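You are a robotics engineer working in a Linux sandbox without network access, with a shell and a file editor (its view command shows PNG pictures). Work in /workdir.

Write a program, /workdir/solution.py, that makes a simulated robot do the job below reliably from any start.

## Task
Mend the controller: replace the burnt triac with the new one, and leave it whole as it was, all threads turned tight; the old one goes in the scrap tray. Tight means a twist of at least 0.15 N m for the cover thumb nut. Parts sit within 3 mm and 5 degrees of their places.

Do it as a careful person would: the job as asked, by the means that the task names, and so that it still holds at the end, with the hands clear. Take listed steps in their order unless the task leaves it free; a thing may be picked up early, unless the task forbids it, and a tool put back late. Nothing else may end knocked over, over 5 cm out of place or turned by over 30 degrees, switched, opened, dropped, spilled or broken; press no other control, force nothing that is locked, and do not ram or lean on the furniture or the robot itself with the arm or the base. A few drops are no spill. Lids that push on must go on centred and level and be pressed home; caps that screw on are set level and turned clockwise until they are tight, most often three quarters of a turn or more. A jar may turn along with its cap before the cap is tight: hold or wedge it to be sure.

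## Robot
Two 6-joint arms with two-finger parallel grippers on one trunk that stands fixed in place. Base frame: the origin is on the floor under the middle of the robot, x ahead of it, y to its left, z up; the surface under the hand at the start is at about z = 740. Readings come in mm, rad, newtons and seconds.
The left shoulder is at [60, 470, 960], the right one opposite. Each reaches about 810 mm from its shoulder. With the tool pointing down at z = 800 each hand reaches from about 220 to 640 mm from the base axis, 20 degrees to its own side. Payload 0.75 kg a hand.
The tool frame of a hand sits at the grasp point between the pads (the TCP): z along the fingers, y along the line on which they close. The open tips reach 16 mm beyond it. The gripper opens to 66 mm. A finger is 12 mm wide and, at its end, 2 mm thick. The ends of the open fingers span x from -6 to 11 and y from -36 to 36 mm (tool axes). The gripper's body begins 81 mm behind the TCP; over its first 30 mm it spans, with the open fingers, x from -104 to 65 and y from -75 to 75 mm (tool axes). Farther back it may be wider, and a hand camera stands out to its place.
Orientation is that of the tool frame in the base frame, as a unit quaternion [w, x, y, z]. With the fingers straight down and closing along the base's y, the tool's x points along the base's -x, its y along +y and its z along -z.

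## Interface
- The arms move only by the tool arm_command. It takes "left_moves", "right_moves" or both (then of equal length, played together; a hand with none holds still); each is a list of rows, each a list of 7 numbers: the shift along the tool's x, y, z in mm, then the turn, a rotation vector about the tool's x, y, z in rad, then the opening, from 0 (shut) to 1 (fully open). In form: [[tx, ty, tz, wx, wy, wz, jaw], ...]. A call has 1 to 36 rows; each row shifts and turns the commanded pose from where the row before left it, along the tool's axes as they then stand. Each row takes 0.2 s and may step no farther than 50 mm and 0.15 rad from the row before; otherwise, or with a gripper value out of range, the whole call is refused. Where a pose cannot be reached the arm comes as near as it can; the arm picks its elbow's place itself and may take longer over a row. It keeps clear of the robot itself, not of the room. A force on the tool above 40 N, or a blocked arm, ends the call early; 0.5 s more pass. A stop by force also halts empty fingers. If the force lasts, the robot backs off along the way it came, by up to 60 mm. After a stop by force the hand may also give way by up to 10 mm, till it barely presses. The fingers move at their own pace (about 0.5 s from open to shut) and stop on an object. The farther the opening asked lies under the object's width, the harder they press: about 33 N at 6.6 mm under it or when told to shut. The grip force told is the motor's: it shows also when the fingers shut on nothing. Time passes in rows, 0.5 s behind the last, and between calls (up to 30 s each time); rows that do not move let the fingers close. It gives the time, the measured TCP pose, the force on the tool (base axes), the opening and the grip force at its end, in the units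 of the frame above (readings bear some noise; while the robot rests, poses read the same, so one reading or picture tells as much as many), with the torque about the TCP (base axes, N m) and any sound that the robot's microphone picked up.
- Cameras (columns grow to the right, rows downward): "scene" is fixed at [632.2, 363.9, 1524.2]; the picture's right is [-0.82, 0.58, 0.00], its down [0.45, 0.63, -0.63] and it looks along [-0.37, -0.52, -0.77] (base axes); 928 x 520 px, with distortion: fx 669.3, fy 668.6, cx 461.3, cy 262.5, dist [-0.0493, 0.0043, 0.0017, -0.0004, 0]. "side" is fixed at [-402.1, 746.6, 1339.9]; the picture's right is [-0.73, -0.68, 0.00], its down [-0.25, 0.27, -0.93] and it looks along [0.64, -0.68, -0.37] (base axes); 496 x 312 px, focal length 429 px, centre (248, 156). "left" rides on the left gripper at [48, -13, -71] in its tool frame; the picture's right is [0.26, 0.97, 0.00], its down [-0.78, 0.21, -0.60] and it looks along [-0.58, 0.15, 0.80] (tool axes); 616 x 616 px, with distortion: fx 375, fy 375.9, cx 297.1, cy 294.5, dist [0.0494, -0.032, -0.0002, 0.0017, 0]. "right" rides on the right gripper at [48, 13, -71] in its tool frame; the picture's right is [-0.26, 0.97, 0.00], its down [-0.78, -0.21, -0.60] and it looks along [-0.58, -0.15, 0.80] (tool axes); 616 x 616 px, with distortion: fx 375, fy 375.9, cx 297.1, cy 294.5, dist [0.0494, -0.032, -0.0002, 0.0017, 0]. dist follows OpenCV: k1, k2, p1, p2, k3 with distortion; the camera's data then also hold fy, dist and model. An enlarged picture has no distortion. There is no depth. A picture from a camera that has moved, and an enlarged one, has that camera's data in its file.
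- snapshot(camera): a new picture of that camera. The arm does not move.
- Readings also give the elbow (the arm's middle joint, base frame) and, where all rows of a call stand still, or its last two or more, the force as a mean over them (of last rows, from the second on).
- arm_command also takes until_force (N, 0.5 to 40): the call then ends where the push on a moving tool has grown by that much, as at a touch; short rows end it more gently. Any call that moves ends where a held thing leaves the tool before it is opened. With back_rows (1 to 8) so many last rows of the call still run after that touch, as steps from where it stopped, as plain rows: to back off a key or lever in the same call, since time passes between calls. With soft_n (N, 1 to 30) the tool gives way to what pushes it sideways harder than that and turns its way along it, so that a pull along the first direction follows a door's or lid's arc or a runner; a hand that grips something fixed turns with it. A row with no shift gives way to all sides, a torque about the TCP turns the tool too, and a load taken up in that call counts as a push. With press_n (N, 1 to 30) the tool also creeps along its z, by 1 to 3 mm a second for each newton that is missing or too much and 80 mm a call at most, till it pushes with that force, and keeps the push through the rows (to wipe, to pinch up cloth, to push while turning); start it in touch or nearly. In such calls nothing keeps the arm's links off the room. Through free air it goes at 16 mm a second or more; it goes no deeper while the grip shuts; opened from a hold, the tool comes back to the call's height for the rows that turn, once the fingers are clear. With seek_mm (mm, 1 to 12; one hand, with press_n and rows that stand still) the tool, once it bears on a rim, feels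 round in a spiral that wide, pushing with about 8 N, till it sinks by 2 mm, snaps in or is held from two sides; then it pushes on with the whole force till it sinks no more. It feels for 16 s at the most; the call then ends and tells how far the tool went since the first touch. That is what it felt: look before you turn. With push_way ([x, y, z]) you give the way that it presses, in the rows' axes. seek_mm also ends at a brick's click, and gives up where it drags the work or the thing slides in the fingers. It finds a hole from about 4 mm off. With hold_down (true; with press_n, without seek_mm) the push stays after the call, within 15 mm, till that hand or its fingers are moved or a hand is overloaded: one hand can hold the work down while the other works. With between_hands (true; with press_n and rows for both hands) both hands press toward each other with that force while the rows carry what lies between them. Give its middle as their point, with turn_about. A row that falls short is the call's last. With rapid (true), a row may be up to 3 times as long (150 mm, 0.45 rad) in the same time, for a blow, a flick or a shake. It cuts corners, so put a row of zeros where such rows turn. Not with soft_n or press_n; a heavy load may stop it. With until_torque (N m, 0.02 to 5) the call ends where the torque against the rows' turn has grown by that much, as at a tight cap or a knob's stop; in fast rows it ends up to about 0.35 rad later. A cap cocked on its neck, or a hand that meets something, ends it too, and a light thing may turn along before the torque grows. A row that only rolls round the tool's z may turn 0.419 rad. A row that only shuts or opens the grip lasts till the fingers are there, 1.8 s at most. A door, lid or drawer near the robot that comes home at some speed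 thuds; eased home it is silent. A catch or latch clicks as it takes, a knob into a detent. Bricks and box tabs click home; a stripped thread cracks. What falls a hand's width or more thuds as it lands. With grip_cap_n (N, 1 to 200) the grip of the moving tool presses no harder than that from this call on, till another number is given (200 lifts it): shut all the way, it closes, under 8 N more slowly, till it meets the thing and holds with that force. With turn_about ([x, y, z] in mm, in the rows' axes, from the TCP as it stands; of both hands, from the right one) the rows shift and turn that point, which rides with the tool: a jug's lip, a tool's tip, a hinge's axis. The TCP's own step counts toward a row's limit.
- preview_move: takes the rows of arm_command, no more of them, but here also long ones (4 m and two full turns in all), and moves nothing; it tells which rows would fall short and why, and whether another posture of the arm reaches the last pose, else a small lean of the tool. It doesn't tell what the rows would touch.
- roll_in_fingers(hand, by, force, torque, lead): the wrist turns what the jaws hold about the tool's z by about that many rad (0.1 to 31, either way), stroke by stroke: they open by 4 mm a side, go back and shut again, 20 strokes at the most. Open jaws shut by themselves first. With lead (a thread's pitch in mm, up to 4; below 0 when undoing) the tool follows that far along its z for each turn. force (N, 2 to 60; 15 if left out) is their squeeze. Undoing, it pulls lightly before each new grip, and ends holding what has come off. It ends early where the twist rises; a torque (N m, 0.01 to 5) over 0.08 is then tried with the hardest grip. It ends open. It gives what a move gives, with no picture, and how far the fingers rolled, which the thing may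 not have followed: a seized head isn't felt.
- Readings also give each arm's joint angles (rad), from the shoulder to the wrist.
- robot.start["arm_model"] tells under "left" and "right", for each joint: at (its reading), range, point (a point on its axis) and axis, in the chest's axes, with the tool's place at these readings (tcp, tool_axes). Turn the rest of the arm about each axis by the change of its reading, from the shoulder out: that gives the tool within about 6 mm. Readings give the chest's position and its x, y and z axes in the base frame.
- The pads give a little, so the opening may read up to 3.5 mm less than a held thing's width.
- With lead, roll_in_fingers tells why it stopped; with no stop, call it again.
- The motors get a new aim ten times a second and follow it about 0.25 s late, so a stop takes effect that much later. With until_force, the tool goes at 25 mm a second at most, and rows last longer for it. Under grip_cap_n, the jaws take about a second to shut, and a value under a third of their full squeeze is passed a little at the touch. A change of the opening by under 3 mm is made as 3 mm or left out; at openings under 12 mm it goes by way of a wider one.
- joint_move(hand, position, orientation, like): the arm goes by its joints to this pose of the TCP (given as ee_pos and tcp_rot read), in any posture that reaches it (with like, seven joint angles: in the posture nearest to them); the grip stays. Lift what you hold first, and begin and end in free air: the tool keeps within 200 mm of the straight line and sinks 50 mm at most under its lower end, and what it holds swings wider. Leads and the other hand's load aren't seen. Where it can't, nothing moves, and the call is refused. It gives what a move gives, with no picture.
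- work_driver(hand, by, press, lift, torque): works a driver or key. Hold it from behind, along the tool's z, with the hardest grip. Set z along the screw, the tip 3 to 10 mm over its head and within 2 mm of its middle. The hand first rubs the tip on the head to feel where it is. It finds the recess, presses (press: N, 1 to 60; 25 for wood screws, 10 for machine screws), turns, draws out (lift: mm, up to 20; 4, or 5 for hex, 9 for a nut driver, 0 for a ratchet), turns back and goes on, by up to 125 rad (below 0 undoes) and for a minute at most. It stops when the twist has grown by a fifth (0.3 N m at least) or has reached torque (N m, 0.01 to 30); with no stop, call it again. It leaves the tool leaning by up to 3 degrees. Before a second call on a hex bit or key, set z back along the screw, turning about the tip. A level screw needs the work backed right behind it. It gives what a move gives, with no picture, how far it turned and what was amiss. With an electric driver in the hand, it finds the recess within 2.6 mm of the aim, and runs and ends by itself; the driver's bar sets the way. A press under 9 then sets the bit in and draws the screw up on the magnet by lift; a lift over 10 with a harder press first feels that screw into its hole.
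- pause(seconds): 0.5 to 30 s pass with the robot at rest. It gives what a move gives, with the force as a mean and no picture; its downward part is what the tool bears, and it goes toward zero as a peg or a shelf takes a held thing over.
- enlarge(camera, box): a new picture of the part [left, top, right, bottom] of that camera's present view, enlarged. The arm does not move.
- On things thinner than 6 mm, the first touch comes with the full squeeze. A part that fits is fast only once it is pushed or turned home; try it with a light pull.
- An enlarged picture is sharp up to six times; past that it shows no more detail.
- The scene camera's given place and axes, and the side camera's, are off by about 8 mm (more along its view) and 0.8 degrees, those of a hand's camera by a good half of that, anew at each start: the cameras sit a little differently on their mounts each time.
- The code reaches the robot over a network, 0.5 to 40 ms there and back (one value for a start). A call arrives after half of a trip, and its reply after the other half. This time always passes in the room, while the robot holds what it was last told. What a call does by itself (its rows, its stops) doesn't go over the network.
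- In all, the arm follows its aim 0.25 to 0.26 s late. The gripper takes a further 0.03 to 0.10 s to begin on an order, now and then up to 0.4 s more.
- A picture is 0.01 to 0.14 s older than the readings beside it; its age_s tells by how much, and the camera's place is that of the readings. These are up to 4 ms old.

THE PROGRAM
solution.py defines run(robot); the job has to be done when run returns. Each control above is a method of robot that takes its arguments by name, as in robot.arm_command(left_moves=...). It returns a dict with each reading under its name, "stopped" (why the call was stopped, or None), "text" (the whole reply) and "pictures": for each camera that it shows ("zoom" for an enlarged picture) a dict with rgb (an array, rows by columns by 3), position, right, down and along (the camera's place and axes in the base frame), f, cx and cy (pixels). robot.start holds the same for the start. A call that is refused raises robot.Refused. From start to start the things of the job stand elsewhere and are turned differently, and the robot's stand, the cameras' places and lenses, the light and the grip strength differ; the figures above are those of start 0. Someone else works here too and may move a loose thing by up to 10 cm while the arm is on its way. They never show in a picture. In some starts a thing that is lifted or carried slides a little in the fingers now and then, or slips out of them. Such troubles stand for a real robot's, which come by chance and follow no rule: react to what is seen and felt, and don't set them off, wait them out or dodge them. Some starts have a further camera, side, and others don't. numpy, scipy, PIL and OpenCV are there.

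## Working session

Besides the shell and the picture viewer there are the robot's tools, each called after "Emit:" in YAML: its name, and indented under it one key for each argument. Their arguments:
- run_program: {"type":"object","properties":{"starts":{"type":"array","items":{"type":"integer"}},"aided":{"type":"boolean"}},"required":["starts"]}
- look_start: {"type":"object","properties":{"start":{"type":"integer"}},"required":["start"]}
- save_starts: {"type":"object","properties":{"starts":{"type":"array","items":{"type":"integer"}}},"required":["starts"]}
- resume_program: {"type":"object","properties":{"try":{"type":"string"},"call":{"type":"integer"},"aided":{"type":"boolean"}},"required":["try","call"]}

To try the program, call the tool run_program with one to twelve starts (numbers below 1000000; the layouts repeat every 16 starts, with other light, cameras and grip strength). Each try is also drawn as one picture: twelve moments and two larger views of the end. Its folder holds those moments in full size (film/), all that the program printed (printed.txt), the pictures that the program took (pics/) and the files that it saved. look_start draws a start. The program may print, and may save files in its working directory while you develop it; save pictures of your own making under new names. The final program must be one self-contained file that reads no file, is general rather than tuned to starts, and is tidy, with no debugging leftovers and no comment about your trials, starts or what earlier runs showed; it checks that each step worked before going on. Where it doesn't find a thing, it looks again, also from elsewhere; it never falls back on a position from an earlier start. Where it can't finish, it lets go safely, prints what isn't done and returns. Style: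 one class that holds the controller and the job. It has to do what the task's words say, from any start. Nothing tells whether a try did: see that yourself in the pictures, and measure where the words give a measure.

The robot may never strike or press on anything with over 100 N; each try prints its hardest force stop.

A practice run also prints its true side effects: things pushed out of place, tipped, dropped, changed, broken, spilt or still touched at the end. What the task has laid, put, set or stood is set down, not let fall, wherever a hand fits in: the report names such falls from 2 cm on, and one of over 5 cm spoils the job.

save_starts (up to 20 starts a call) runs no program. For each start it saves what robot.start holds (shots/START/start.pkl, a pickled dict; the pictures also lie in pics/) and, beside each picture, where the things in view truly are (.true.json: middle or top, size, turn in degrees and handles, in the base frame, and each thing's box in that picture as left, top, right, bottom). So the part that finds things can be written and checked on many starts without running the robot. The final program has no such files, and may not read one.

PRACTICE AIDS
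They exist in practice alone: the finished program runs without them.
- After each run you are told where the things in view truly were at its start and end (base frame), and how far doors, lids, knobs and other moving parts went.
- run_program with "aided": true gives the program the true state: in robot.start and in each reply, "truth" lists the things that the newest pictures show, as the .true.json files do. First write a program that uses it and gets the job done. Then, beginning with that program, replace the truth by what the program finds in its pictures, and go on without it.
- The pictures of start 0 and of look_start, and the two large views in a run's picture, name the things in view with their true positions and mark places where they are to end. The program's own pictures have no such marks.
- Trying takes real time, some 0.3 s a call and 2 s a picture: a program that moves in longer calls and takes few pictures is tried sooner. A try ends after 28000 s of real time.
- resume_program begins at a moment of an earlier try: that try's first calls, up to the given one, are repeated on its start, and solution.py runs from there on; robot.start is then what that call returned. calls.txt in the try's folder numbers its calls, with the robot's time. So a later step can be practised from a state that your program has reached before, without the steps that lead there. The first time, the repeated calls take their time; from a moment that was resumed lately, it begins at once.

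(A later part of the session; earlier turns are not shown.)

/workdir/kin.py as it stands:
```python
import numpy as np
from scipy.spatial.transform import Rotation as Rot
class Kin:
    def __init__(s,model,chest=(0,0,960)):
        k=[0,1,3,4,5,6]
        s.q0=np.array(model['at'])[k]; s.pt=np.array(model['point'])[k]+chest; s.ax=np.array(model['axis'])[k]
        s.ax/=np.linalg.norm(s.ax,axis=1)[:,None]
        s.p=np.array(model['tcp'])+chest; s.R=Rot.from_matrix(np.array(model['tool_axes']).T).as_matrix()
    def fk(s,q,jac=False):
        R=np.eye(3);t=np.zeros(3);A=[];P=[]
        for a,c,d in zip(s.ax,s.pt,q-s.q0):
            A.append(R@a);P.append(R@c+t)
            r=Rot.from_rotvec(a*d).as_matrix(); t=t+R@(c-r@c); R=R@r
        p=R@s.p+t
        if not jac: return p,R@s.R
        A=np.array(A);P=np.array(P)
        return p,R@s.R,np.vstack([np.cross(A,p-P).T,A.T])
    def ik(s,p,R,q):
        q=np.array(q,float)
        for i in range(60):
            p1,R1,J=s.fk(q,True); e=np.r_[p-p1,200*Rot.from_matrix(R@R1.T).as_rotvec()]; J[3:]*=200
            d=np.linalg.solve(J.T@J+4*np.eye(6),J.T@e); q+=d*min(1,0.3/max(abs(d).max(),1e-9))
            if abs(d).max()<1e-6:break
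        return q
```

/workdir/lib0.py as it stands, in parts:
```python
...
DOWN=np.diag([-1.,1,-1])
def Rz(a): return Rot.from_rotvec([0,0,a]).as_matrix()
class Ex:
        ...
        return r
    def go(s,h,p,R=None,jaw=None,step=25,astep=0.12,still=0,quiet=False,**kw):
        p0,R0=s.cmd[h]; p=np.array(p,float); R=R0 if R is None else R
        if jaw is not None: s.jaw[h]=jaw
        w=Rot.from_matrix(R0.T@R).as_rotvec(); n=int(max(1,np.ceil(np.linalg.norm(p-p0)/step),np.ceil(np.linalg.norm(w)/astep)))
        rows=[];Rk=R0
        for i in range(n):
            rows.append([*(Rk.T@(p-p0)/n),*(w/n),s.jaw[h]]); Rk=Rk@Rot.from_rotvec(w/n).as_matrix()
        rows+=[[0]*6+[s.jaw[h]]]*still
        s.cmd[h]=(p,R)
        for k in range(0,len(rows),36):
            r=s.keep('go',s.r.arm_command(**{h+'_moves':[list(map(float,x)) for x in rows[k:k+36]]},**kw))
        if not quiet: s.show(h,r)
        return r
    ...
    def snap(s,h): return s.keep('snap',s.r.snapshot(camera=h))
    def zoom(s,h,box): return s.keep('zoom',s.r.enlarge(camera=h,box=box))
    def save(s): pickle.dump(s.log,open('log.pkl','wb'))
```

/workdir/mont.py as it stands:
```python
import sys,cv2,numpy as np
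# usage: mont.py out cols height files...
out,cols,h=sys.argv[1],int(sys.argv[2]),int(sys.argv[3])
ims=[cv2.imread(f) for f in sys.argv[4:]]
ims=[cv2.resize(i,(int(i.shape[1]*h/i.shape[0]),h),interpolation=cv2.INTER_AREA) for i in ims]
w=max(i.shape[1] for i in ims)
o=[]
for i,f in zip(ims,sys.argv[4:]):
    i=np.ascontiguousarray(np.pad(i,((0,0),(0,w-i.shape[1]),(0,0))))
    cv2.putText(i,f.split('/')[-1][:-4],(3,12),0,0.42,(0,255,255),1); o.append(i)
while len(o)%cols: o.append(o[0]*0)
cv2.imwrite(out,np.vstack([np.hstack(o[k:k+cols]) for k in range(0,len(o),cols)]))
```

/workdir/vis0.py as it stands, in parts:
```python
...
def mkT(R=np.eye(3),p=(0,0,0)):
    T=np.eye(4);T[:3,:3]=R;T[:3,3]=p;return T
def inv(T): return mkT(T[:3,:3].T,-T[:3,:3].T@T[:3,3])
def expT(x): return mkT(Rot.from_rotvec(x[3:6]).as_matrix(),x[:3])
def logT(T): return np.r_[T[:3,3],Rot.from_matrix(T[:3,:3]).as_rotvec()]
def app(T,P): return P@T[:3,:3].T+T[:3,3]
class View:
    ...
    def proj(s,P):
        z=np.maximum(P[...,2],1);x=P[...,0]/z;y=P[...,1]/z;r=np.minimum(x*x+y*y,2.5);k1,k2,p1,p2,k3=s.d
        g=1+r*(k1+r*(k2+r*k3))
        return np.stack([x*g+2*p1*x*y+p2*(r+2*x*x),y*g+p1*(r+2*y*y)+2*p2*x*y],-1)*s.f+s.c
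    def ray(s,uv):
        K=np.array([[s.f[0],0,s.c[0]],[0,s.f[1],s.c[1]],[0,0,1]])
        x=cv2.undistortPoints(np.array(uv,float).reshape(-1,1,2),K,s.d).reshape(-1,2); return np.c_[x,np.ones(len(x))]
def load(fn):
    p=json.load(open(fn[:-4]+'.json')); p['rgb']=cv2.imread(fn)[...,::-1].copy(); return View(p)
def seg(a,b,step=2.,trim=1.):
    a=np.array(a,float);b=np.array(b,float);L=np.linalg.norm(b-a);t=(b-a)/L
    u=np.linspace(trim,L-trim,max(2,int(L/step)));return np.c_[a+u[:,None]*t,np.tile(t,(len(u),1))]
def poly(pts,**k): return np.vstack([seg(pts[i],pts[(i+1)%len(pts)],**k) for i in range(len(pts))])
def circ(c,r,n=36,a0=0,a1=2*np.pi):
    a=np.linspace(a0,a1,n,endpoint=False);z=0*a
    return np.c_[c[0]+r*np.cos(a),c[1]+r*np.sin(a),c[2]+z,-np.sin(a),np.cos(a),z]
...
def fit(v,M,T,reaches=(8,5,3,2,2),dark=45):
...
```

View /workdir/view/a.png

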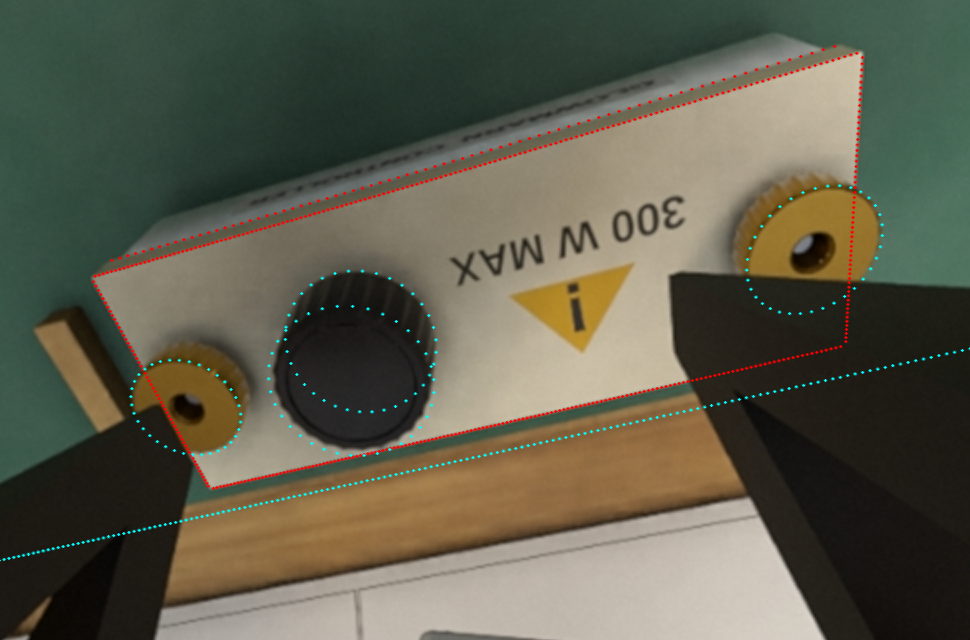

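```bash
cd /workdir; cat > a2.py <<'EOF'
from vis0 import *
from kin import Kin
import glob,pickle
np.set_printoptions(precision=1,suppress=True,linewidth=190)
R='runs/004_start0/'
W=mkT(p=(444,-97,751));D=pickle.load(open('view/D.pkl','rb'))
M=poly([[-29,-78,44],[29,-78,44],[29,78,44],[-29,78,44]],step=1)
M=np.vstack([M,seg([-29,-78,34],[-29,78,34]),poly([[-2,9,44],[-2,35,44],[15,22,44]],step=.5)])
L=[d for d in pickle.load(open(R+'log.pkl','rb')) if 'j' in d]
fs=sorted(glob.glob(R+'pics/*_right.png'))[2:]
K=Kin(pickle.load(open('shots/0/start.pkl','rb'))['arm_model']['right'])
C0=None;rows=[]
for d,f in zip(L,fs):
    v=load(f);T,r,ok,tg=fit(v,M,inv(D@v.T)@W);C=W@inv(T);D=C@inv(v.T)
    q=np.array(d['right_joint angles'])[[0,1,3,4,5,6]]
    if C0 is None:
        C0=C;V0=v.T;q0=q;qc0=d['qc'].copy();qc0[0]-=0.004;X=inv(mkT(*K.fk(q)[::-1]))@v.T;E0=C0@inv(X)
    E=C@inv(X);p,Rr=K.fk(q0)
    qt=K.ik(p+E[:3,3]-E0[:3,3],E[:3,:3]@E0[:3,:3].T@Rr,q0)
    E2=v.T@inv(X);E20=V0@inv(X)
    qr=K.ik(p+E2[:3,3]-E20[:3,3],E2[:3,:3]@E20[:3,:3].T@Rr,q0)
    j=d['j'];rows.append((j,(d['qc'][j]-qc0[j])*1000,(q[j]-qc0[j])*1000,(qr[j]+q0[j]*0-qc0[j])*1000,(qt[j]-qc0[j])*1000,*(E[:3,3]-E2[:3,3]-E0[:3,3]+E20[:3,3]),*((qt-qr)*1000)))
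rows=np.array(rows)
for j in range(6):
    a=rows[rows[:,0]==j];print('joint',j)
    for k,n in zip(range(1,8),['cmd','read','camread','true','dx','dy','dz']): print('%8s'%n,' '.join('%6.1f'%x for x in a[:,k]))
EOF
python3 a2.py
```

```text
joint 0
     cmd    4.0    8.0   12.0   16.0   12.0    8.0    4.0    0.0   -4.0   -8.0  -12.0  -16.0  -12.0   -8.0   -4.0    0.0
    read    3.7    6.7    6.7   10.7   12.7   12.7   10.7    6.7   -1.3   -3.3   -7.3  -12.3  -12.3  -12.3   -8.3   -5.3
 camread    3.7    6.8    7.6   12.5   12.5   12.4   10.9    7.7   -0.4   -3.2   -6.2  -12.1  -12.1  -12.1   -7.6   -3.9
    true    3.7    6.7    7.7   11.0   12.2   12.1   11.0    9.0    0.2   -1.9   -4.8  -10.7  -11.5  -11.3   -8.8   -3.9
      dx    0.0    0.2    0.1    0.6    0.2    0.1   -0.1   -0.2   -0.2   -0.4   -0.2   -0.2    0.1    0.1    0.4    0.2
      dy    0.0   -0.1    0.0   -0.6   -0.1   -0.2    0.1    0.5   -0.2    0.3    0.3    0.4    0.1    0.2   -0.7   -0.1
      dz    0.0    0.0    0.2    0.1    0.1    0.1    0.1    0.1    0.1    0.0    0.2    0.1    0.1    0.1    0.3    0.2
joint 1
     cmd    7.5   15.0   22.5   30.0   22.5   15.0    7.5    0.0   -7.5  -15.0  -22.5  -30.0  -22.5  -15.0   -7.5    0.0
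    read   15.8   20.8   29.8   41.8   41.8   41.8   39.8   36.8   34.8   22.8   15.8   11.8    8.8    8.8    8.8    8.8
 camread   15.7   21.4   30.9   41.4   41.6   41.7   41.6   38.2   35.6   23.0   15.7   12.5    8.6    9.0    8.9    8.8
    true   15.3   21.1   30.2   39.9   40.4   41.2   40.7   38.1   35.5   23.2   17.9   13.6    8.5    8.4    8.6    8.7
      dx   -0.2   -0.0    0.1    0.1   -0.1   -0.0   -0.1   -0.2   -0.0   -0.3   -0.3   -0.5   -0.2    0.1    0.1    0.2
      dy    0.2   -0.1    0.0    0.0   -0.0   -0.0   -0.1   -0.2    0.0   -0.1   -0.2   -0.5    0.1    0.1    0.1    0.1
      dz   -0.0   -0.1    0.1    0.1   -0.1   -0.1   -0.1   -0.5   -0.0   -0.5   -1.1   -0.7   -0.0    0.2    0.2    0.1
joint 2
     cmd    7.5   15.0   22.5   30.0   22.5   15.0    7.5    0.0   -7.5  -15.0  -22.5  -30.0  -22.5  -15.0   -7.5    0.0
    read    8.7   10.7   17.7   31.7   27.7   27.7   20.7   13.7   -2.3   -2.3   -3.3  -17.3  -17.3   -5.3   -0.3   -0.3
 camread    7.9    8.3   18.8   31.9   28.6   25.9   20.4   12.3   -1.3   -2.2   -3.4  -17.1  -17.5   -4.3   -0.2    0.1
    true    8.1    9.9   16.7   28.8   28.1   26.0   21.1   12.0   -0.1    0.8    0.1  -12.1  -13.8   -4.2    2.0    2.1
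      dx    0.1   -0.2    0.3    0.1   -0.1    0.0   -0.1   -0.0   -0.2   -0.1   -0.1   -0.5   -0.0   -0.2   -0.1    0.0
      dy    0.1   -0.1    0.5    0.2    0.0   -0.2   -0.0   -0.1   -0.1    0.0   -0.1   -0.0    0.2    0.3   -0.0    0.0
      dz    0.1   -0.0    0.4    0.3    0.0    0.0   -0.3   -0.2    0.0   -0.2    0.1   -0.6    0.3    0.6    0.1    0.1
joint 3
     cmd   12.5   25.0   37.5   50.0   37.5   25.0   12.5    0.0  -12.5  -25.0  -37.5  -50.0  -37.5  -25.0  -12.5    0.0
    read   11.5   22.5   34.5   44.5   41.5   29.5   16.5    4.5   -9.5  -21.5  -31.5  -45.5  -42.5  -28.5  -16.5   -3.5
 camread   10.9   21.9   33.4   44.7   41.4   28.7   16.1    4.1   -8.9  -21.5  -32.1  -45.4  -43.0  -29.3  -15.7   -4.2
    true    8.8   20.7   32.6   43.1   41.5   28.5   15.7    4.8   -9.0  -22.6  -32.6  -46.1  -44.0  -30.9  -17.8   -5.9
      dx    0.0   -0.1    0.1   -0.2   -0.3   -0.2   -0.3   -0.4   -0.1   -0.3    0.1   -0.2   -0.1    0.1   -0.1    0.2
      dy    0.1   -0.2   -0.2   -0.7   -0.3   -0.0    0.0    0.2    0.4    0.1    0.3    0.5    0.5    0.1    0.0    0.2
      dz   -0.3    0.0   -0.3   -0.2   -0.2   -0.1    0.1   -0.0    0.2    0.4    0.8    0.4    0.4    0.1    0.1    0.1
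joint 4
     cmd   10.0   20.0   30.0   40.0   30.0   20.0   10.0    0.0  -10.0  -20.0  -30.0  -40.0  -30.0  -20.0  -10.0    0.0
    read   10.2   22.2   31.2   36.2   31.2   18.2   11.2    4.2   -2.8  -16.8  -26.8  -33.8  -40.8  -21.8  -19.8  -12.8
 camread   10.3   22.0   29.2   36.0   29.4   17.6   12.1    4.4   -3.5  -17.4  -25.8  -33.7  -41.6  -21.4  -20.1  -12.1
    true    5.6   20.3   28.9   37.5   36.0   20.3   13.4    4.1   -2.4  -19.5  -29.6  -36.6  -43.2  -30.2   88.9  102.5
      dx    0.9    0.2    0.5    0.1   -0.5   -0.0   -0.2   -0.0   -0.3   -0.0   -0.0   -0.1   -0.2    0.7    7.0    7.4
      dy    1.0    0.2    0.4    0.2   -0.6    0.1   -0.1   -0.2   -0.4    0.0   -0.1    0.1    0.1    0.9    1.6    1.9
      dz   -0.2   -0.1    0.0   -0.1    0.1    0.0   -0.0    0.2   -0.0    0.1   -0.2    0.1    0.8    0.3   -0.7   -1.0
joint 5
     cmd   10.0   20.0   30.0   40.0   30.0   20.0   10.0    0.0  -10.0  -20.0  -30.0  -40.0  -30.0  -20.0  -10.0    0.0
    read    7.7    9.7   23.7   39.7   35.7   25.7   16.7    4.7   -6.3  -18.3  -18.3  -27.3  -27.3  -27.3  -14.3  -13.3
 camread    7.5   10.1   23.6   39.7   35.7   25.9   17.0    4.1   -5.2  -18.6  -18.7  -25.7  -25.9  -26.6  -14.8  -13.2
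    true  -20.6  -16.4   -4.3   12.7   15.5    7.2   -4.8  -15.8  -23.8  -38.8  -40.8  -47.7  -47.5  -47.7  -37.3  -35.5
      dx    7.6    7.8    7.1    7.3    3.8    3.9    3.8    4.1    4.0    4.0    3.8    4.3    4.3    4.2    4.0    4.3
      dy    2.0    1.7    1.4    2.1   -0.6   -0.3   -0.2   -0.3    0.2   -0.1   -0.1   -0.0   -0.2    0.1   -0.0   -0.4
      dz   -0.8   -1.1   -0.9   -1.0   -3.1   -3.3   -3.1   -3.1   -3.1   -3.0   -3.2   -3.0   -3.1   -3.1   -3.3   -3.1
```

```bash
cd /workdir
cat > e3.py <<'EOF'
def look(h,target,dist,yaw,tx=0,ty=0):
    R=Rot.from_rotvec([tx,ty,0]).as_matrix()@Rz(yaw)@DOWN
    return np.array(target)-R[:,2]*dist,R
def run(robot):
    e=Ex(robot)
    c=[np.array(t['centre']) for t in robot.start['truth'] if t['name']=='cream cover'][0]+[0,0,5]
    rng=np.random.default_rng(1)
    e.go('left',(280,250,1000),DOWN)
    for h,sg in(('right',-1),('left',1)):
        e.go(h,(300,sg*60,900),DOWN)
        for j in(1,.75,.5,.25,0):
            e.go(h,(300,sg*60,900),jaw=j,still=3); e.log[-1]['tag']='finger'; e.snap(h); e.zoom(h,[140,90,450,400])
        e.go(h,(300,sg*60,900),jaw=1)
        if h=='right':
            b=c+[-15,-15,105]
            for a in(0,.5,1,1.5,1,.5,0,-.5,-1,-1.5,-1,-.5,0):
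                e.go(h,b,Rz(a)@DOWN); e.log[-1]['tag']='roll'; e.snap(h)
        for k in range(22):
            if h=='right': t=c+[rng.uniform(-70,0),rng.uniform(-60,20),0]; tl=rng.uniform(-.25,.25,2)+[.1,-.1]
            else: t=c+[rng.uniform(-60,0),rng.uniform(10,60),0]; tl=rng.uniform(-.25,.25,2)+[-.4,-.2]
            e.go(h,*look(h,t,rng.uniform(90,190),rng.uniform(-1,1) if h=='right' else rng.uniform(-1.3,.3),*tl)); e.log[-1]['tag']='cal'; e.snap(h)
        e.go(h,(300,sg*250,1000),DOWN)
    e.log.append({'tag':'start','model':robot.start['arm_model'],'c':c})
    e.save()
EOF
cat lib0.py kin.py e3.py | sed 's/quiet=False/quiet=True/' > solution.py
```

```text
(no output)
```

Emit:
run_program:
  starts: [0,1,14,6]
  aided: true

```text
start 0: the program ran to its end; ended at 123 s after 151 calls; force stops 0; side effects: none; picture: runs/005_start0/film.png
truly, at the start (base frame, mm): cream cover middle [444.0, -97.0, 790.0], turned -90.0 degrees; triac middle [312.0, 59.0, 759.0], turned 140.0 degrees; cover thumb nut middle [444.0, -31.0, 801.0], turned -90.0 degrees; cover thumb nut middle [444.0, -163.0, 801.0], turned -90.0 degrees; black controller knob middle [444.0, -123.0, 807.0], turned -90.0 degrees; scrap tray top [412.0, 108.0, 755.0], turned -8.0 degrees; scrap tray middle [412.0, 108.0, 760.0], turned -8.0 degrees; controller housing middle [444.0, -97.0, 781.0], turned -90.0 degrees; green project board middle [399.0, -97.0, 751.0], turned -90.0 degrees; controller leaflet middle [648.0, -118.0, 873.0], turned -90.0 degrees
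truly, at the end (base frame, mm): cream cover middle [444.0, -97.0, 790.0], turned -90.0 degrees; triac middle [312.0, 59.0, 759.0], turned 140.0 degrees; cover thumb nut middle [444.0, -31.0, 801.0], turned -90.0 degrees; cover thumb nut middle [444.0, -163.0, 801.0], turned -90.0 degrees; black controller knob middle [444.0, -123.0, 807.0], turned -90.0 degrees; scrap tray top [412.0, 108.0, 755.0], turned -8.0 degrees; scrap tray middle [412.0, 108.0, 760.0], turned -8.0 degrees; green project board middle [399.0, -97.0, 751.0], turned -90.0 degrees; controller housing middle [444.0, -97.0, 781.0], turned -90.0 degrees; controller leaflet middle [648.0, -118.0, 873.0], turned -90.0 degrees; blue t-shirt middle [603.0, 434.0, 786.0], its own corners (two of the hem, then the upper outer ends) [[561.0, 336.0, 742.0], [579.0, 368.0, 741.0], [642.0, 337.0, 770.0], [629.0, 338.0, 744.0]], the middle of its top edge [624.0, 493.0, 819.0], 12% lying open

start 1: the program ran to its end; ended at 126 s after 151 calls; force stops 0; side effects: none; picture: runs/005_start1/film.png
truly, at the start (base frame, mm): cream cover middle [494.0, -97.0, 790.0], turned -90.0 degrees; triac middle [372.0, 55.0, 759.0], turned 121.0 degrees; cover thumb nut middle [494.0, -31.0, 801.0], turned -90.0 degrees; cover thumb nut middle [494.0, -163.0, 801.0], turned -90.0 degrees; black controller knob middle [494.0, -123.0, 807.0], turned -90.0 degrees; scrap tray top [454.0, 115.0, 755.0], turned 86.0 degrees; scrap tray middle [454.0, 115.0, 760.0], turned 86.0 degrees; green project board middle [449.0, -97.0, 751.0], turned -90.0 degrees; controller housing middle [494.0, -97.0, 781.0], turned -90.0 degrees
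truly, at the end (base frame, mm): cream cover middle [494.0, -97.0, 790.0], turned -90.0 degrees; triac middle [372.0, 55.0, 759.0], turned 121.0 degrees; cover thumb nut middle [494.0, -31.0, 801.0], turned -90.0 degrees; cover thumb nut middle [494.0, -163.0, 801.0], turned -90.0 degrees; black controller knob middle [494.0, -123.0, 807.0], turned -90.0 degrees; scrap tray top [454.0, 115.0, 755.0], turned 86.0 degrees; scrap tray middle [454.0, 115.0, 760.0], turned 86.0 degrees; green project board middle [449.0, -97.0, 751.0], turned -90.0 degrees; controller housing middle [494.0, -97.0, 781.0], turned -90.0 degrees

start 14: the program ran to its end; ended at 123 s after 151 calls; force stops 0; side effects: none; picture: runs/005_start14/film.png
truly, at the start (base frame, mm): cream cover middle [444.0, -97.0, 790.0], turned -90.0 degrees; triac middle [301.0, 50.0, 759.0], turned 62.0 degrees; cover thumb nut middle [444.0, -31.0, 801.0], turned -90.0 degrees; cover thumb nut middle [444.0, -163.0, 801.0], turned -90.0 degrees; black controller knob middle [444.0, -123.0, 807.0], turned -90.0 degrees; scrap tray top [404.0, 120.0, 755.0], turned -109.0 degrees; scrap tray middle [404.0, 120.0, 760.0], turned -109.0 degrees; controller housing middle [444.0, -97.0, 781.0], turned -90.0 degrees; green project board middle [399.0, -97.0, 751.0], turned -90.0 degrees; controller leaflet middle [642.0, -105.0, 873.0], turned -92.0 degrees
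truly, at the end (base frame, mm): cream cover middle [444.0, -97.0, 790.0], turned -90.0 degrees; triac middle [301.0, 50.0, 759.0], turned 62.0 degrees; cover thumb nut middle [444.0, -31.0, 801.0], turned -90.0 degrees; cover thumb nut middle [444.0, -163.0, 801.0], turned -90.0 degrees; black controller knob middle [444.0, -123.0, 807.0], turned -90.0 degrees; scrap tray top [404.0, 120.0, 755.0], turned -109.0 degrees; scrap tray middle [404.0, 120.0, 760.0], turned -109.0 degrees; green project board middle [399.0, -97.0, 751.0], turned -90.0 degrees; controller housing middle [444.0, -97.0, 781.0], turned -90.0 degrees; controller leaflet middle [642.0, -105.0, 873.0], turned -92.0 degrees; blue t-shirt middle [603.0, 434.0, 786.0], its own corners (two of the hem, then the upper outer ends) [[561.0, 336.0, 742.0], [579.0, 368.0, 741.0], [642.0, 337.0, 770.0], [629.0, 338.0, 744.0]], the middle of its top edge [624.0, 493.0, 819.0], 12% lying open

start 6: the program ran to its end; ended at 123 s after 151 calls; force stops 0; side effects: none; picture: runs/005_start6/film.png
truly, at the start (base frame, mm): cream cover middle [394.0, -47.0, 790.0], turned -90.0 degrees; triac middle [307.0, 161.0, 759.0], turned 17.0 degrees; cover thumb nut middle [394.0, 19.0, 801.0], turned -90.0 degrees; cover thumb nut middle [394.0, -113.0, 801.0], turned -90.0 degrees; black controller knob middle [394.0, -73.0, 807.0], turned -90.0 degrees; scrap tray top [407.0, 110.0, 755.0], turned 165.0 degrees; scrap tray middle [407.0, 110.0, 760.0], turned 165.0 degrees; controller housing middle [394.0, -47.0, 781.0], turned -90.0 degrees; green project board middle [349.0, -47.0, 751.0], turned -90.0 degrees; controller leaflet middle [594.0, -52.0, 873.0], turned -88.0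 degrees; blue t-shirt middle [553.0, 484.0, 786.0], its own corners (two of the hem, then the upper outer ends) [[511.0, 386.0, 742.0], [529.0, 418.0, 741.0], [592.0, 387.0, 770.0], [579.0, 388.0, 744.0]], the middle of its top edge [574.0, 543.0, 819.0], 12% lying open
truly, at the end (base frame, mm): cream cover middle [394.0, -47.0, 790.0], turned -90.0 degrees; triac middle [307.0, 161.0, 759.0], turned 17.0 degrees; cover thumb nut middle [394.0, 19.0, 801.0], turned -90.0 degrees; cover thumb nut middle [394.0, -113.0, 801.0], turned -90.0 degrees; black controller knob middle [394.0, -73.0, 807.0], turned -90.0 degrees; scrap tray top [407.0, 110.0, 755.0], turned 165.0 degrees; scrap tray middle [407.0, 110.0, 760.0], turned 165.0 degrees; controller housing middle [394.0, -47.0, 781.0], turned -90.0 degrees; green project board middle [349.0, -47.0, 751.0], turned -90.0 degrees; controller leaflet middle [594.0, -52.0, 873.0], turned -88.0 degrees; blue t-shirt middle [553.0, 484.0, 786.0], its own corners (two of the hem, then the upper outer ends) [[511.0, 386.0, 742.0], [529.0, 418.0, 741.0], [592.0, 387.0, 770.0], [579.0, 388.0, 744.0]], the middle of its top edge [574.0, 543.0, 819.0], 12% lying open
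```

```bash
cd /workdir; ls -d runs/*; R=$(ls -d runs/*start0 | tail -1); python3 mont.py view/a.png 3 500 $(ls $R/pics/*zoom.png | sed -n '1p;3p;5p;6p;8p;10p')
```

```text
runs/002_start1
runs/003_start0
runs/004_start0
runs/005_start0
runs/005_start1
runs/005_start14
runs/005_start6
```

View /workdir/view/a.png

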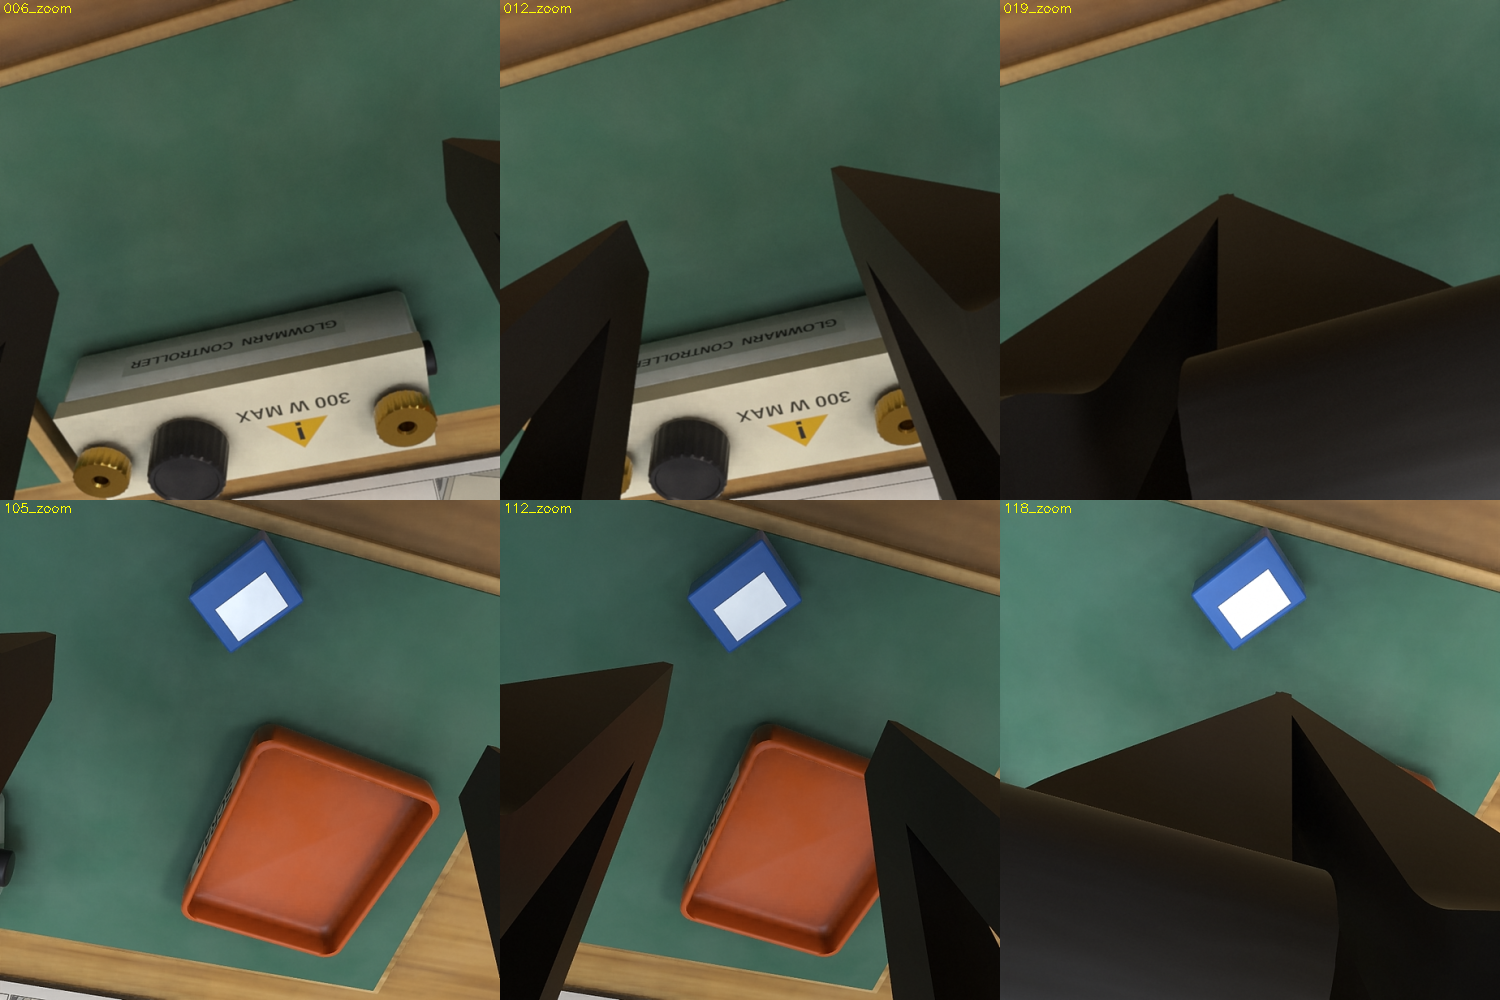

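```bash
cd /workdir; cat > vis1.py <<'EOF'
from vis0 import *
LUM=np.array([1,1,1])/3.
def project(v,T,M):
    uv=v.proj(app(T,M[:,:3]));t=v.proj(app(T,M[:,:3]+0.1*M[:,3:6]))-uv;t/=np.linalg.norm(t,axis=1)[:,None]+1e-12
    return uv,t[:,::-1]*[1,-1]
def shift_search(v,uv,n,reach,top=3,sig=1.5):
    if not hasattr(v,'g'):
        L=cv2.GaussianBlur(v.log,(0,0),sig); v.g=np.stack([cv2.Sobel(L,-1,1,0)/8,cv2.Sobel(L,-1,0,1)/8],-1)
    s=np.arange(-reach,reach+1,2);S=np.stack(np.meshgrid(s,s),-1).reshape(-1,2)
    q=np.round(uv).astype(int)[None]+S[:,None]
    ok=(q[...,0]>0)&(q[...,1]>0)&(q[...,0]<v.w)&(q[...,1]<v.h)
    g=v.g[np.clip(q[...,1],0,v.h-1),np.clip(q[...,0],0,v.w-1)]
    a=np.linalg.norm((g*n[None,:,None,:]).sum(-1),axis=-1);b=np.linalg.norm((g*(n[:,::-1]*[1,-1])[None,:,None,:]).sum(-1),axis=-1)
    sc=(np.clip(a-2*b,0,0.08)*ok).mean(1).reshape(len(s),-1)
    pk=(sc==ndi.maximum_filter(sc,5)).ravel()*sc.ravel();i=np.argsort(-pk)[:top]
    return S[i],pk[i]
EOF
cat > a3.py <<'EOF'
from vis1 import *
import glob,pickle
from scipy.optimize import least_squares
np.set_printoptions(precision=2,suppress=True,linewidth=190)
def nomX(h):
    s=1 if h=='right' else -1
    st=pickle.load(open('shots/0/start.pkl','rb'));m=st['arm_model'][h];p=st['pictures'][h]
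    E=mkT(Rot.from_matrix(np.array(m['tool_axes']).T).as_matrix(),np.array(m['tcp'])+[0,0,960])
    return inv(E)@View(p).T
for h in('right','left'): print(nomX(h)[:3].round(3).tolist())
X=nomX('right')
R='runs/005_start0/pics/'
v1,v2=load(R+'006_zoom.png'),load(R+'012_zoom.png')
k=616/500
def tri(a,b,s):
    d1=X[:3,:3]@v1.ray(np.array(a)*k)[0];d2=X[:3,:3]@v2.ray(np.array(b)*k)[0]
    o1=X[:3,3]-[0,s*33,0];o2=X[:3,3]-[0,s*16.5,0]
    l=np.linalg.lstsq(np.c_[d1,-d2],o2-o1,rcond=None)[0];return o1+l[0]*d1,o2+l[1]*d2
for n,a,b,s in[('C',(24,246),(119,222),-1),('A',(32,244),(126,220),-1),('B',(58,293),(148,272),-1),('A',(443,140),(331,168),1),('C',(452,138),(340,166),1),('B',(447,202),(342,221),1)]: print(n,s,*tri(a,b,s))
def onplane(b,s,y):
    d=X[:3,:3]@v2.ray(np.array(b)*k)[0];o=X[:3,3]-[0,s*16.5,0];return o+d*(y-o[1])/d[1]
print(onplane((122,500),-1,0),onplane((450,497),1,0))
for y in(5,10,15):print(onplane((0,290),-1,-y),onplane((500,194),1,y))
EOF
python3 a3.py
```

```text
[[-0.256, -0.776, -0.577, 48.438], [0.967, -0.204, -0.154, 12.515], [0.002, -0.597, 0.802, -71.03]]
[[0.256, -0.776, -0.576, 48.024], [0.967, 0.207, 0.151, -12.576], [0.002, -0.596, 0.803, -71.297]]
C -1 [11.37 -2.83 15.98] [11.44 -2.84 16.01]
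A -1 [10.85 -2.07 17.21] [10.96 -2.07 17.25]
B -1 [ 1.18 -1.97 16.82] [ 1.2  -1.97 16.83]
A 1 [11.55 -1.91 16.39] [11.52 -1.91 16.38]
C 1 [11.36 -0.54 16.77] [11.33 -0.54 16.76]
B 1 [ 0.95 -1.83 17.47] [ 1.69 -1.78 17.86]
[ -2.73   0.   -27.22] [ 14.08   0.   -45.96]
[ 22.02  -5.   -18.47] [ 32.22   5.   -41.26]
[ 18.13 -10.   -10.74] [ 23.19  10.   -24.69]
[ 14.25 -15.    -3.02] [14.17 15.   -8.13]
```

```bash
cd /workdir; cat > a4.py <<'EOF'
from vis1 import *
import glob,pickle,sys
np.set_printoptions(precision=2,suppress=True,linewidth=190)
def model(cam):
    M=[poly([[-29,-78,44],[29,-78,44],[29,78,44],[-29,78,44]],step=1.5),poly([[-2,9,44],[-2,35,44],[15,22,44]],step=.7)]
    if cam[0]<-45:M.append(seg([-29,-78,34],[-29,78,34]))
    if cam[1]<-95:M.append(seg([-29,-78,34],[29,-78,34]))
    if cam[1]>95:M.append(seg([-29,78,34],[29,78,34]))
    M+=[circ((0,y,57),11.7) for y in(-66,66)]
    return np.vstack(M)
def locate(v,T,reach=50,rots=(-4,-2,0,2,4),zs=(1,)):
    M=model(inv(T)[:3,3]);c=[]
    for a in rots:
      for z in zs:
        T1=T@mkT(Rot.from_rotvec([0,0,np.radians(a)]).as_matrix());T1[:3,3]*=z
        uv,n=project(v,T1,M[::3]);S,sc=shift_search(v,uv,n,reach,2)
        c+=[(s_,S_,T1,uv.mean(0)) for S_,s_ in zip(S,sc)]
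    c.sort(key=lambda x:-x[0]);best=None
    for s_,S,T1,m in c[:4]:
        r=v.ray([m,m+S]);r/=np.linalg.norm(r,axis=1)[:,None]
        T2,res,ok,tg=fit(v,M,mkT(Rot.from_rotvec(np.cross(r[0],r[1])).as_matrix())@T1,(8,6,4,3,2,2),dark=30)
        q=(ok&(abs(res)<0.5)).mean()
        if best is None or q>best[0]:best=(q,T2)
    return best
for s in sys.argv[1:]:
    R=f'runs/005_start{s}/';L=pickle.load(open(R+'log.pkl','rb'));W=mkT(p=L[-1]['c']-[0,0,44])
    fs=[f for f in sorted(glob.glob(R+'pics/*.png')) if '/000' not in f];out=[];D={'left':np.eye(4),'right':np.eye(4)};k=0;fing=[]
    for d in L[:-1]:
        if d['tag'] in('snap','zoom'):
            f=fs[k];k+=1
            if d['tag']=='snap':h=list(d['pics'])[0]
            if prev['tag']=='finger':fing.append((h,f,prev[h+'_grip_width']));continue
            v=load(f);q,T=locate(v,inv(D[h]@v.T)@W,zs=(.95,1,1.05));C=W@inv(T)
            if q>0.55:D[h]=mkT(p=v.T[:3,3]*0)@C@inv(v.T)
            out.append(dict(h=h,tag=prev['tag'],q=np.array(prev[h+'_joint angles'])[[0,1,3,4,5,6]],C=C,V=v.T,qual=q,f=f,cmd=prev['cmd'][h],F=np.r_[prev[h+'_contact_force'],prev[h+'_moment']]))
        else:prev=d
    pickle.dump(dict(obs=out,fing=fing,model=L[-1]['model']),open(f'view/cal{s}.pkl','wb'))
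    print(s,' '.join('%.2f'%o['qual'] for o in out))
    for o in out[::7]:print('  ',o['h'],o['tag'],o['C'][:3,3]-o['V'][:3,3],np.degrees(Rot.from_matrix(o['C'][:3,:3]@o['V'][:3,:3].T).as_rotvec()))
EOF
export OMP_NUM_THREADS=1 OPENBLAS_NUM_THREADS=1; time (python3 a4.py 0 1 & python3 a4.py 14 6; wait)
```

```text
14 0.74 0.69 0.70 0.62 0.71 0.68 0.75 0.71 0.60 0.57 0.60 0.69 0.76 0.72 0.77 0.73 0.81 0.68 0.69 0.75 0.72 0.74 0.75 0.75 0.70 0.74 0.75 0.61 0.69 0.75 0.71 0.67 0.77 0.74 0.61 0.63 0.77 0.80 0.74 0.73 0.74 0.65 0.84 0.75 0.80 0.76 0.71 0.78 0.74 0.73 0.76 0.69 0.71 0.73 0.80 0.71 0.79
   right roll [-1.65  8.91  2.56] [-2.5  -0.53  0.21]
   right roll [-1.07  5.56  1.82] [-1.3  -1.16  0.52]
   right cal [-2.37  7.62  4.67] [-1.76 -0.33  0.61]
   right cal [-3.49  3.59  4.42] [-2.49 -0.11  0.74]
   right cal [-3.59  6.7   2.74] [-1.16 -0.93  1.01]
   left cal [-8.24 -9.91  3.38] [ 2.03 -2.27  3.36]
   left cal [-10.76  -0.58   5.75] [1.91 0.07 0.58]
   left cal [-10.58 -10.84   6.35] [ 1.28 -1.85  2.2 ]
   left cal [-7.36 -0.33  4.95] [ 2.16 -1.06  1.96]
6 0.76 0.77 0.82 0.67 0.83 0.74 0.76 0.79 0.56 0.61 0.63 0.74 0.77 0.73 0.79 0.68 0.77 0.76 0.78 0.70 0.77 0.73 0.83 0.82 0.76 0.80 0.80 0.61 0.66 0.77 0.76 0.68 0.78 0.73 0.66 0.68 0.75 0.80 0.72 0.76 0.65 0.65 0.83 0.76 0.76 0.77 0.79 0.77 0.77 0.72 0.76 0.70 0.75 0.76 0.78 0.71 0.78
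   right roll [-3.8   3.43  5.92] [ 4.38  2.1  -3.67]
   right roll [-3.2   0.55  7.12] [ 5.07  1.74 -3.01]
   right cal [-5.62  4.65  3.34] [ 3.98  3.69 -3.91]
   right cal [-3.23 -0.01  6.48] [ 5.    1.68 -4.78]
   right cal [-5.18  3.34  6.32] [ 5.19  3.02 -4.18]
   left cal [-0.93  4.12 -0.79] [-0.09  0.96 -0.59]
   left cal [3.53 3.09 2.93] [ 0.53  1.29 -0.36]
   left cal [1.37 2.81 1.16] [ 0.5   1.19 -0.07]
   left cal [ 3.67  5.06 -0.96] [-0.79  1.18 -0.08]
0 0.74 0.73 0.68 0.55 0.68 0.74 0.74 0.70 0.58 0.56 0.58 0.70 0.75 0.69 0.75 0.67 0.76 0.64 0.68 0.73 0.71 0.70 0.77 0.71 0.69 0.73 0.77 0.57 0.69 0.74 0.70 0.63 0.77 0.74 0.61 0.69 0.79 0.83 0.74 0.74 0.66 0.70 0.82 0.76 0.76 0.78 0.79 0.80 0.73 0.71 0.77 0.74 0.82 0.79 0.77 0.77 0.76
   right roll [1.03 8.11 1.71] [-1.08 -0.73 -0.72]
   right roll [1.54 2.53 0.62] [-0.38 -1.3  -0.28]
   right cal [ 4.69 10.46  5.52] [-0.63 -0.02 -1.  ]
   right cal [1.54 5.18 4.36] [-0.84 -0.64 -0.88]
   right cal [1.33 7.07 5.98] [ 0.58 -0.3  -0.11]
   left cal [ 1.29 -2.21 -4.84] [ 0.55 -0.21 -0.56]
   left cal [ 1.78 -7.77  1.82] [ 1.3  -0.43 -1.1 ]
   left cal [ 4.91 -3.81 -0.72] [ 0.63  0.15 -0.5 ]
   left cal [-1.08 -6.21 -4.18] [-0.06 -0.74 -0.15]
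1 0.74 0.76 0.72 0.67 0.75 0.76 0.75 0.74 0.52 0.58 0.53 0.74 0.74 0.75 0.75 0.63 0.77 0.66 0.80 0.75 0.80 0.73 0.81 0.65 0.71 0.77 0.74 0.53 0.65 0.70 0.66 0.63 0.77 0.75 0.60 0.78 0.69 0.78 0.74 0.72 0.67 0.70 0.76 0.72 0.75 0.67 0.72 0.73 0.66 0.65 0.68 0.67 0.76 0.62 0.77 0.65 0.69
   right roll [-0.34 -3.    0.39] [ 1.61  0.93 -0.08]
   right roll [-3.21 -5.6   0.53] [2.59 0.5  0.21]
   right cal [ 0.09 -2.34  1.63] [ 1.33  0.88 -0.64]
   right cal [ 1.88 -3.14  0.59] [ 1.8   0.48 -0.75]
   right cal [-1.84 -3.01  1.46] [ 1.49  0.93 -0.65]
   left cal [-4.83 -3.05 20.25] [-1.9  -0.58 -1.26]
   left cal [-5.02  7.93 16.39] [-0.56  0.39  0.27]
   left cal [-6.77 -3.38 18.39] [-0.47  0.66 -0.18]
   left cal [-2.14  8.69 12.21] [-1.58  0.3  -0.4 ]
real	3m6.541s
user	6m0.023s
sys	0m8.045s
```

```bash
cd /workdir; cat > a5.py <<'EOF'
from vis1 import *
from kin import Kin
import glob,pickle,sys
from scipy.optimize import least_squares
np.set_printoptions(precision=1,suppress=True,linewidth=190)
def grav(K,q):
    # gravity torque (Nm) about each joint from point masses
    p,R,J=K.fk(q,True);A=J[3:].T
    Rr=np.eye(3);t=np.zeros(3);P=[]
    for a,c,d in zip(K.ax,K.pt,q-K.q0):
        P.append(Rr@c+t);r=Rot.from_rotvec(a*d).as_matrix();t=t+Rr@(c-r@c);Rr=Rr@r
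    ms=[(1,0.8,.3*P[1]+.7*P[2]),(2,.35,(P[2]+P[3])/2),(3,.4,(P[3]+P[4])/2),(4,.15,(P[4]+P[5])/2),(5,.6,p+R@[-10,0,-85])]
    return np.array([sum(A[j]@np.cross(c-P[j],[0,0,-9.81*m])/1000 for k,m,c in ms if k>=j) for j in range(6)])
for s in sys.argv[1:]:
  d=pickle.load(open(f'view/cal{s}.pkl','rb'))
  for h in('right','left'):
    K=Kin(d['model'][h]);O=[o for o in d['obs'] if o['h']==h]
    Xn=expT(np.median([logT(inv(mkT(*K.fk(o['q'])[::-1]))@o['V']) for o in O],0))
    for i,o in enumerate(O):
        E=o['V']@inv(Xn);o['qq']=K.ik(E[:3,3],E[:3,:3],o['q']);o['g']=grav(K,o['q']);o['s']=np.sign(o['q']-O[max(i-1,0)]['q'])
    def res(x,mode):
        r=[]
        for o in O:
            q=o['qq']+x[:6]/1000
            if mode>0:q=q+x[18:24]*o['g']/1000
            if mode>1:q=q+x[24:30]*np.tanh(o['g']/0.05)/1000+x[30:36]*o['s']/1000
            B=mkT(p=K.pt[1])@expT(x[12:18]*[1,1,1,.001,.001,.001])@mkT(p=-K.pt[1])
            E=B@mkT(*K.fk(q)[::-1]);Xc=Xn@expT(x[6:12]*[1,1,1,.001,.001,.001]);Et=o['C']@inv(Xc)
            r.append(np.r_[Et[:3,3]-E[:3,3],100*Rot.from_matrix(Et[:3,:3]@E[:3,:3].T).as_rotvec()])
        return np.array(r)
    pr=np.r_[[40]*6,3,3,3,6,6,6,[3]*3,[5]*3,[20]*6,[10]*12]
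    for mode in(0,1,2):
        x=least_squares(lambda x:np.r_[res(x,mode).ravel()/.5,x/pr],np.zeros(36),loss='soft_l1',max_nfev=8).x;r=res(x,mode)
        print(s,h,mode,'rms',r.std(0).round(2).tolist())
    print('   off',x[:6],'cam',x[6:12],'base',x[12:18],'\n   flex',x[18:24],'gsign',x[24:30],'dir',x[30:36])
    d[h]=Xn@expT(x[6:12]*[1,1,1,.001,.001,.001])
  pickle.dump(d,open(f'view/cal{s}.pkl','wb'))
print(np.array([o['g'] for o in O[:3]]))
EOF
export OMP_NUM_THREADS=1 OPENBLAS_NUM_THREADS=1; time (python3 a5.py 0 1 > view/o1 & python3 a5.py 14 6 > view/o2; wait); cat view/o1 view/o2
```

```text
0 right 0 rms [0.82, 1.35, 1.03, 0.67, 0.78, 0.75]
0 right 1 rms [0.84, 1.37, 1.05, 0.68, 0.72, 0.72]
0 right 2 rms [0.86, 1.21, 0.96, 0.74, 0.7, 0.44]
   off [  4.7   3.4 -15.1 -32.8  -3.   23.1] cam [ 2.5  2.4  1.7  3.8 -3.3  1.7] base [-4.4  2.3  4.1  5.4  7.5  0.7] 
   flex [ 0.   0.7  2.   8.1 11.4 -0.5] gsign [ 0.   1.3 -6.   1.  -1.3 -5.6] dir [-1.4 -1.6 -1.6 -1.3 -2.5 -4.9]
0 left 0 rms [0.99, 0.83, 1.5, 0.83, 0.67, 0.78]
0 left 1 rms [1.0, 0.8, 1.34, 0.86, 0.69, 0.79]
0 left 2 rms [0.89, 0.72, 1.35, 0.67, 0.46, 0.52]
   off [ 0.7 -1.6 -2.  -3.9  2.8 -2.7] cam [-2.3  0.3  6.6  4.9 -1.9  1.5] base [-1.4  0.9  3.3 -0.9  0.2 -0.5] 
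   flex [ 0.   1.7 -2.3  0.8  0.8 -0.2] gsign [-0.  -1.5 -1.8  3.7  2.6 -2.7] dir [-1.  -1.4 -2.3 -3.1 -4.6 -3.9]
1 right 0 rms [0.38, 0.93, 0.76, 0.6, 0.63, 0.38]
1 right 1 rms [0.38, 0.93, 0.78, 0.57, 0.54, 0.39]
1 right 2 rms [0.36, 0.93, 0.76, 0.57, 0.55, 0.36]
   off [-14.7  24.   -0.1  30.4 -30.2 -19.1] cam [-3.2 -0.8  1.6  2.6 -5.2 -2.2] base [-6.8 -1.3  9.6  5.5  3.   0.1] 
   flex [ 0.  -0.5 -2.   4.2 14.1 -0.2] gsign [-0.   1.  -0.  -0.4 -0.3 -1.4] dir [-0.  -0.7 -0.6 -0.3 -0.5 -0.5]
1 left 0 rms [1.81, 1.51, 1.37, 0.76, 1.28, 0.67]
1 left 1 rms [1.47, 0.68, 1.31, 0.72, 1.23, 0.45]
1 left 2 rms [1.56, 0.8, 1.26, 0.73, 1.12, 0.41]
   off [ 2.2  0.2  0.4  9.3 -8.3 -3.6] cam [ -1.    5.5 -19.5  -1.4  -5.    0.4] base [ 4.5 -2.2  2.9 -5.   6.6 -1.8] 
   flex [ 0.   0.5  1.   0.4 -1.5 -0. ] gsign [ 0.   0.2  0.4  1.1 -7.8 -0.1] dir [-1.2  0.5 -0.7 -3.2  0.3 -2.9]
[[ 0.   9.5  3.6 -0.   0.2  0. ]
 [ 0.   8.1  3.6 -0.2  0.3  0. ]
 [ 0.   8.2  3.7 -0.2  0.3  0. ]]
14 right 0 rms [0.49, 1.15, 0.78, 0.81, 0.58, 0.36]
14 right 1 rms [0.51, 1.15, 0.84, 0.79, 0.57, 0.34]
14 right 2 rms [0.5, 1.14, 0.86, 0.82, 0.55, 0.31]
   off [  2.9   6.6  -2.1 -45.2   8.8   5.9] cam [ 3.1  0.  -5.7 10.9  1.6  6.2] base [-2.9  4.1  3.3 -4.   2.1  1.4] 
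   flex [-0.  -0.2 -2.5  0.6  2.2 -0.1] gsign [-0.   5.3 -1.7  1.4  1.8 -1.6] dir [ 0.3  0.2  0.2 -0.4 -0.4 -1. ]
14 left 0 rms [1.84, 0.48, 0.7, 0.29, 1.04, 0.25]
14 left 1 rms [3.63, 1.25, 2.46, 1.03, 1.57, 1.66]
14 left 2 rms [2.84, 1.16, 1.96, 0.78, 1.68, 1.37]
   off [ -4.2  -0.5   0.4 -15.1   1.3   7.2] cam [-1.1 -1.3 -7.1 -4.3  9.8 -1.1] base [-8.9 -9.2  8.7  2.3 -3.6  3.8] 
   flex [ 0.   1.6 -0.6  1.5  0.1  0.1] gsign [ 0.  -0.5  0.4  8.   1.3  1.8] dir [ 0.3  0.2  3.6  5.1 -0.8  2.7]
6 right 0 rms [1.04, 1.47, 1.84, 1.09, 1.06, 0.63]
6 right 1 rms [0.82, 1.45, 1.79, 0.88, 1.26, 0.6]
6 right 2 rms [0.66, 1.44, 1.9, 0.97, 0.96, 0.74]
   off [-10.2  -4.9  -1.7  51.2 -17.3  15. ] cam [-0.2 -0.1 -0.5  0.8 -4.7 12.5] base [-9.9 -2.4 -5.7 16.7 16.2 -8. ] 
   flex [ 0.   0.9 -4.7  1.7  1.3  0.2] gsign [-0.  -4.5 -1.5  3.9 -0.1  4.3] dir [ -0.2  -0.6  -1.3  -1.8  -0.4 -11.8]
6 left 0 rms [0.83, 0.52, 1.36, 0.78, 0.83, 0.47]
6 left 1 rms [0.84, 0.51, 1.23, 0.85, 0.82, 0.45]
6 left 2 rms [0.86, 0.55, 1.2, 0.69, 0.75, 0.34]
   off [ -5.2  -3.3  -8.3  14.8   4.4 -10.8] cam [ 1.5 -3.8  1.3 -1.7 -3.6  1.3] base [ 2.6  2.3 10.3 -5.9 10.3  1.2] 
   flex [-0.   2.4  3.3  1.3  4.4 -0.1] gsign [ 0.  -1.8 -4.6  2.6  2.3 -1.8] dir [-0.6 -1.2 -0.4 -3.  -2.3 -2.2]
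[[ 0.   7.6  3.7 -0.   0.2  0. ]
 [ 0.   6.5  3.3 -0.1  0.3  0. ]
 [ 0.   6.5  3.5 -0.2  0.3  0. ]]
real	0m20.337s
user	0m39.690s
sys	0m0.211s
```

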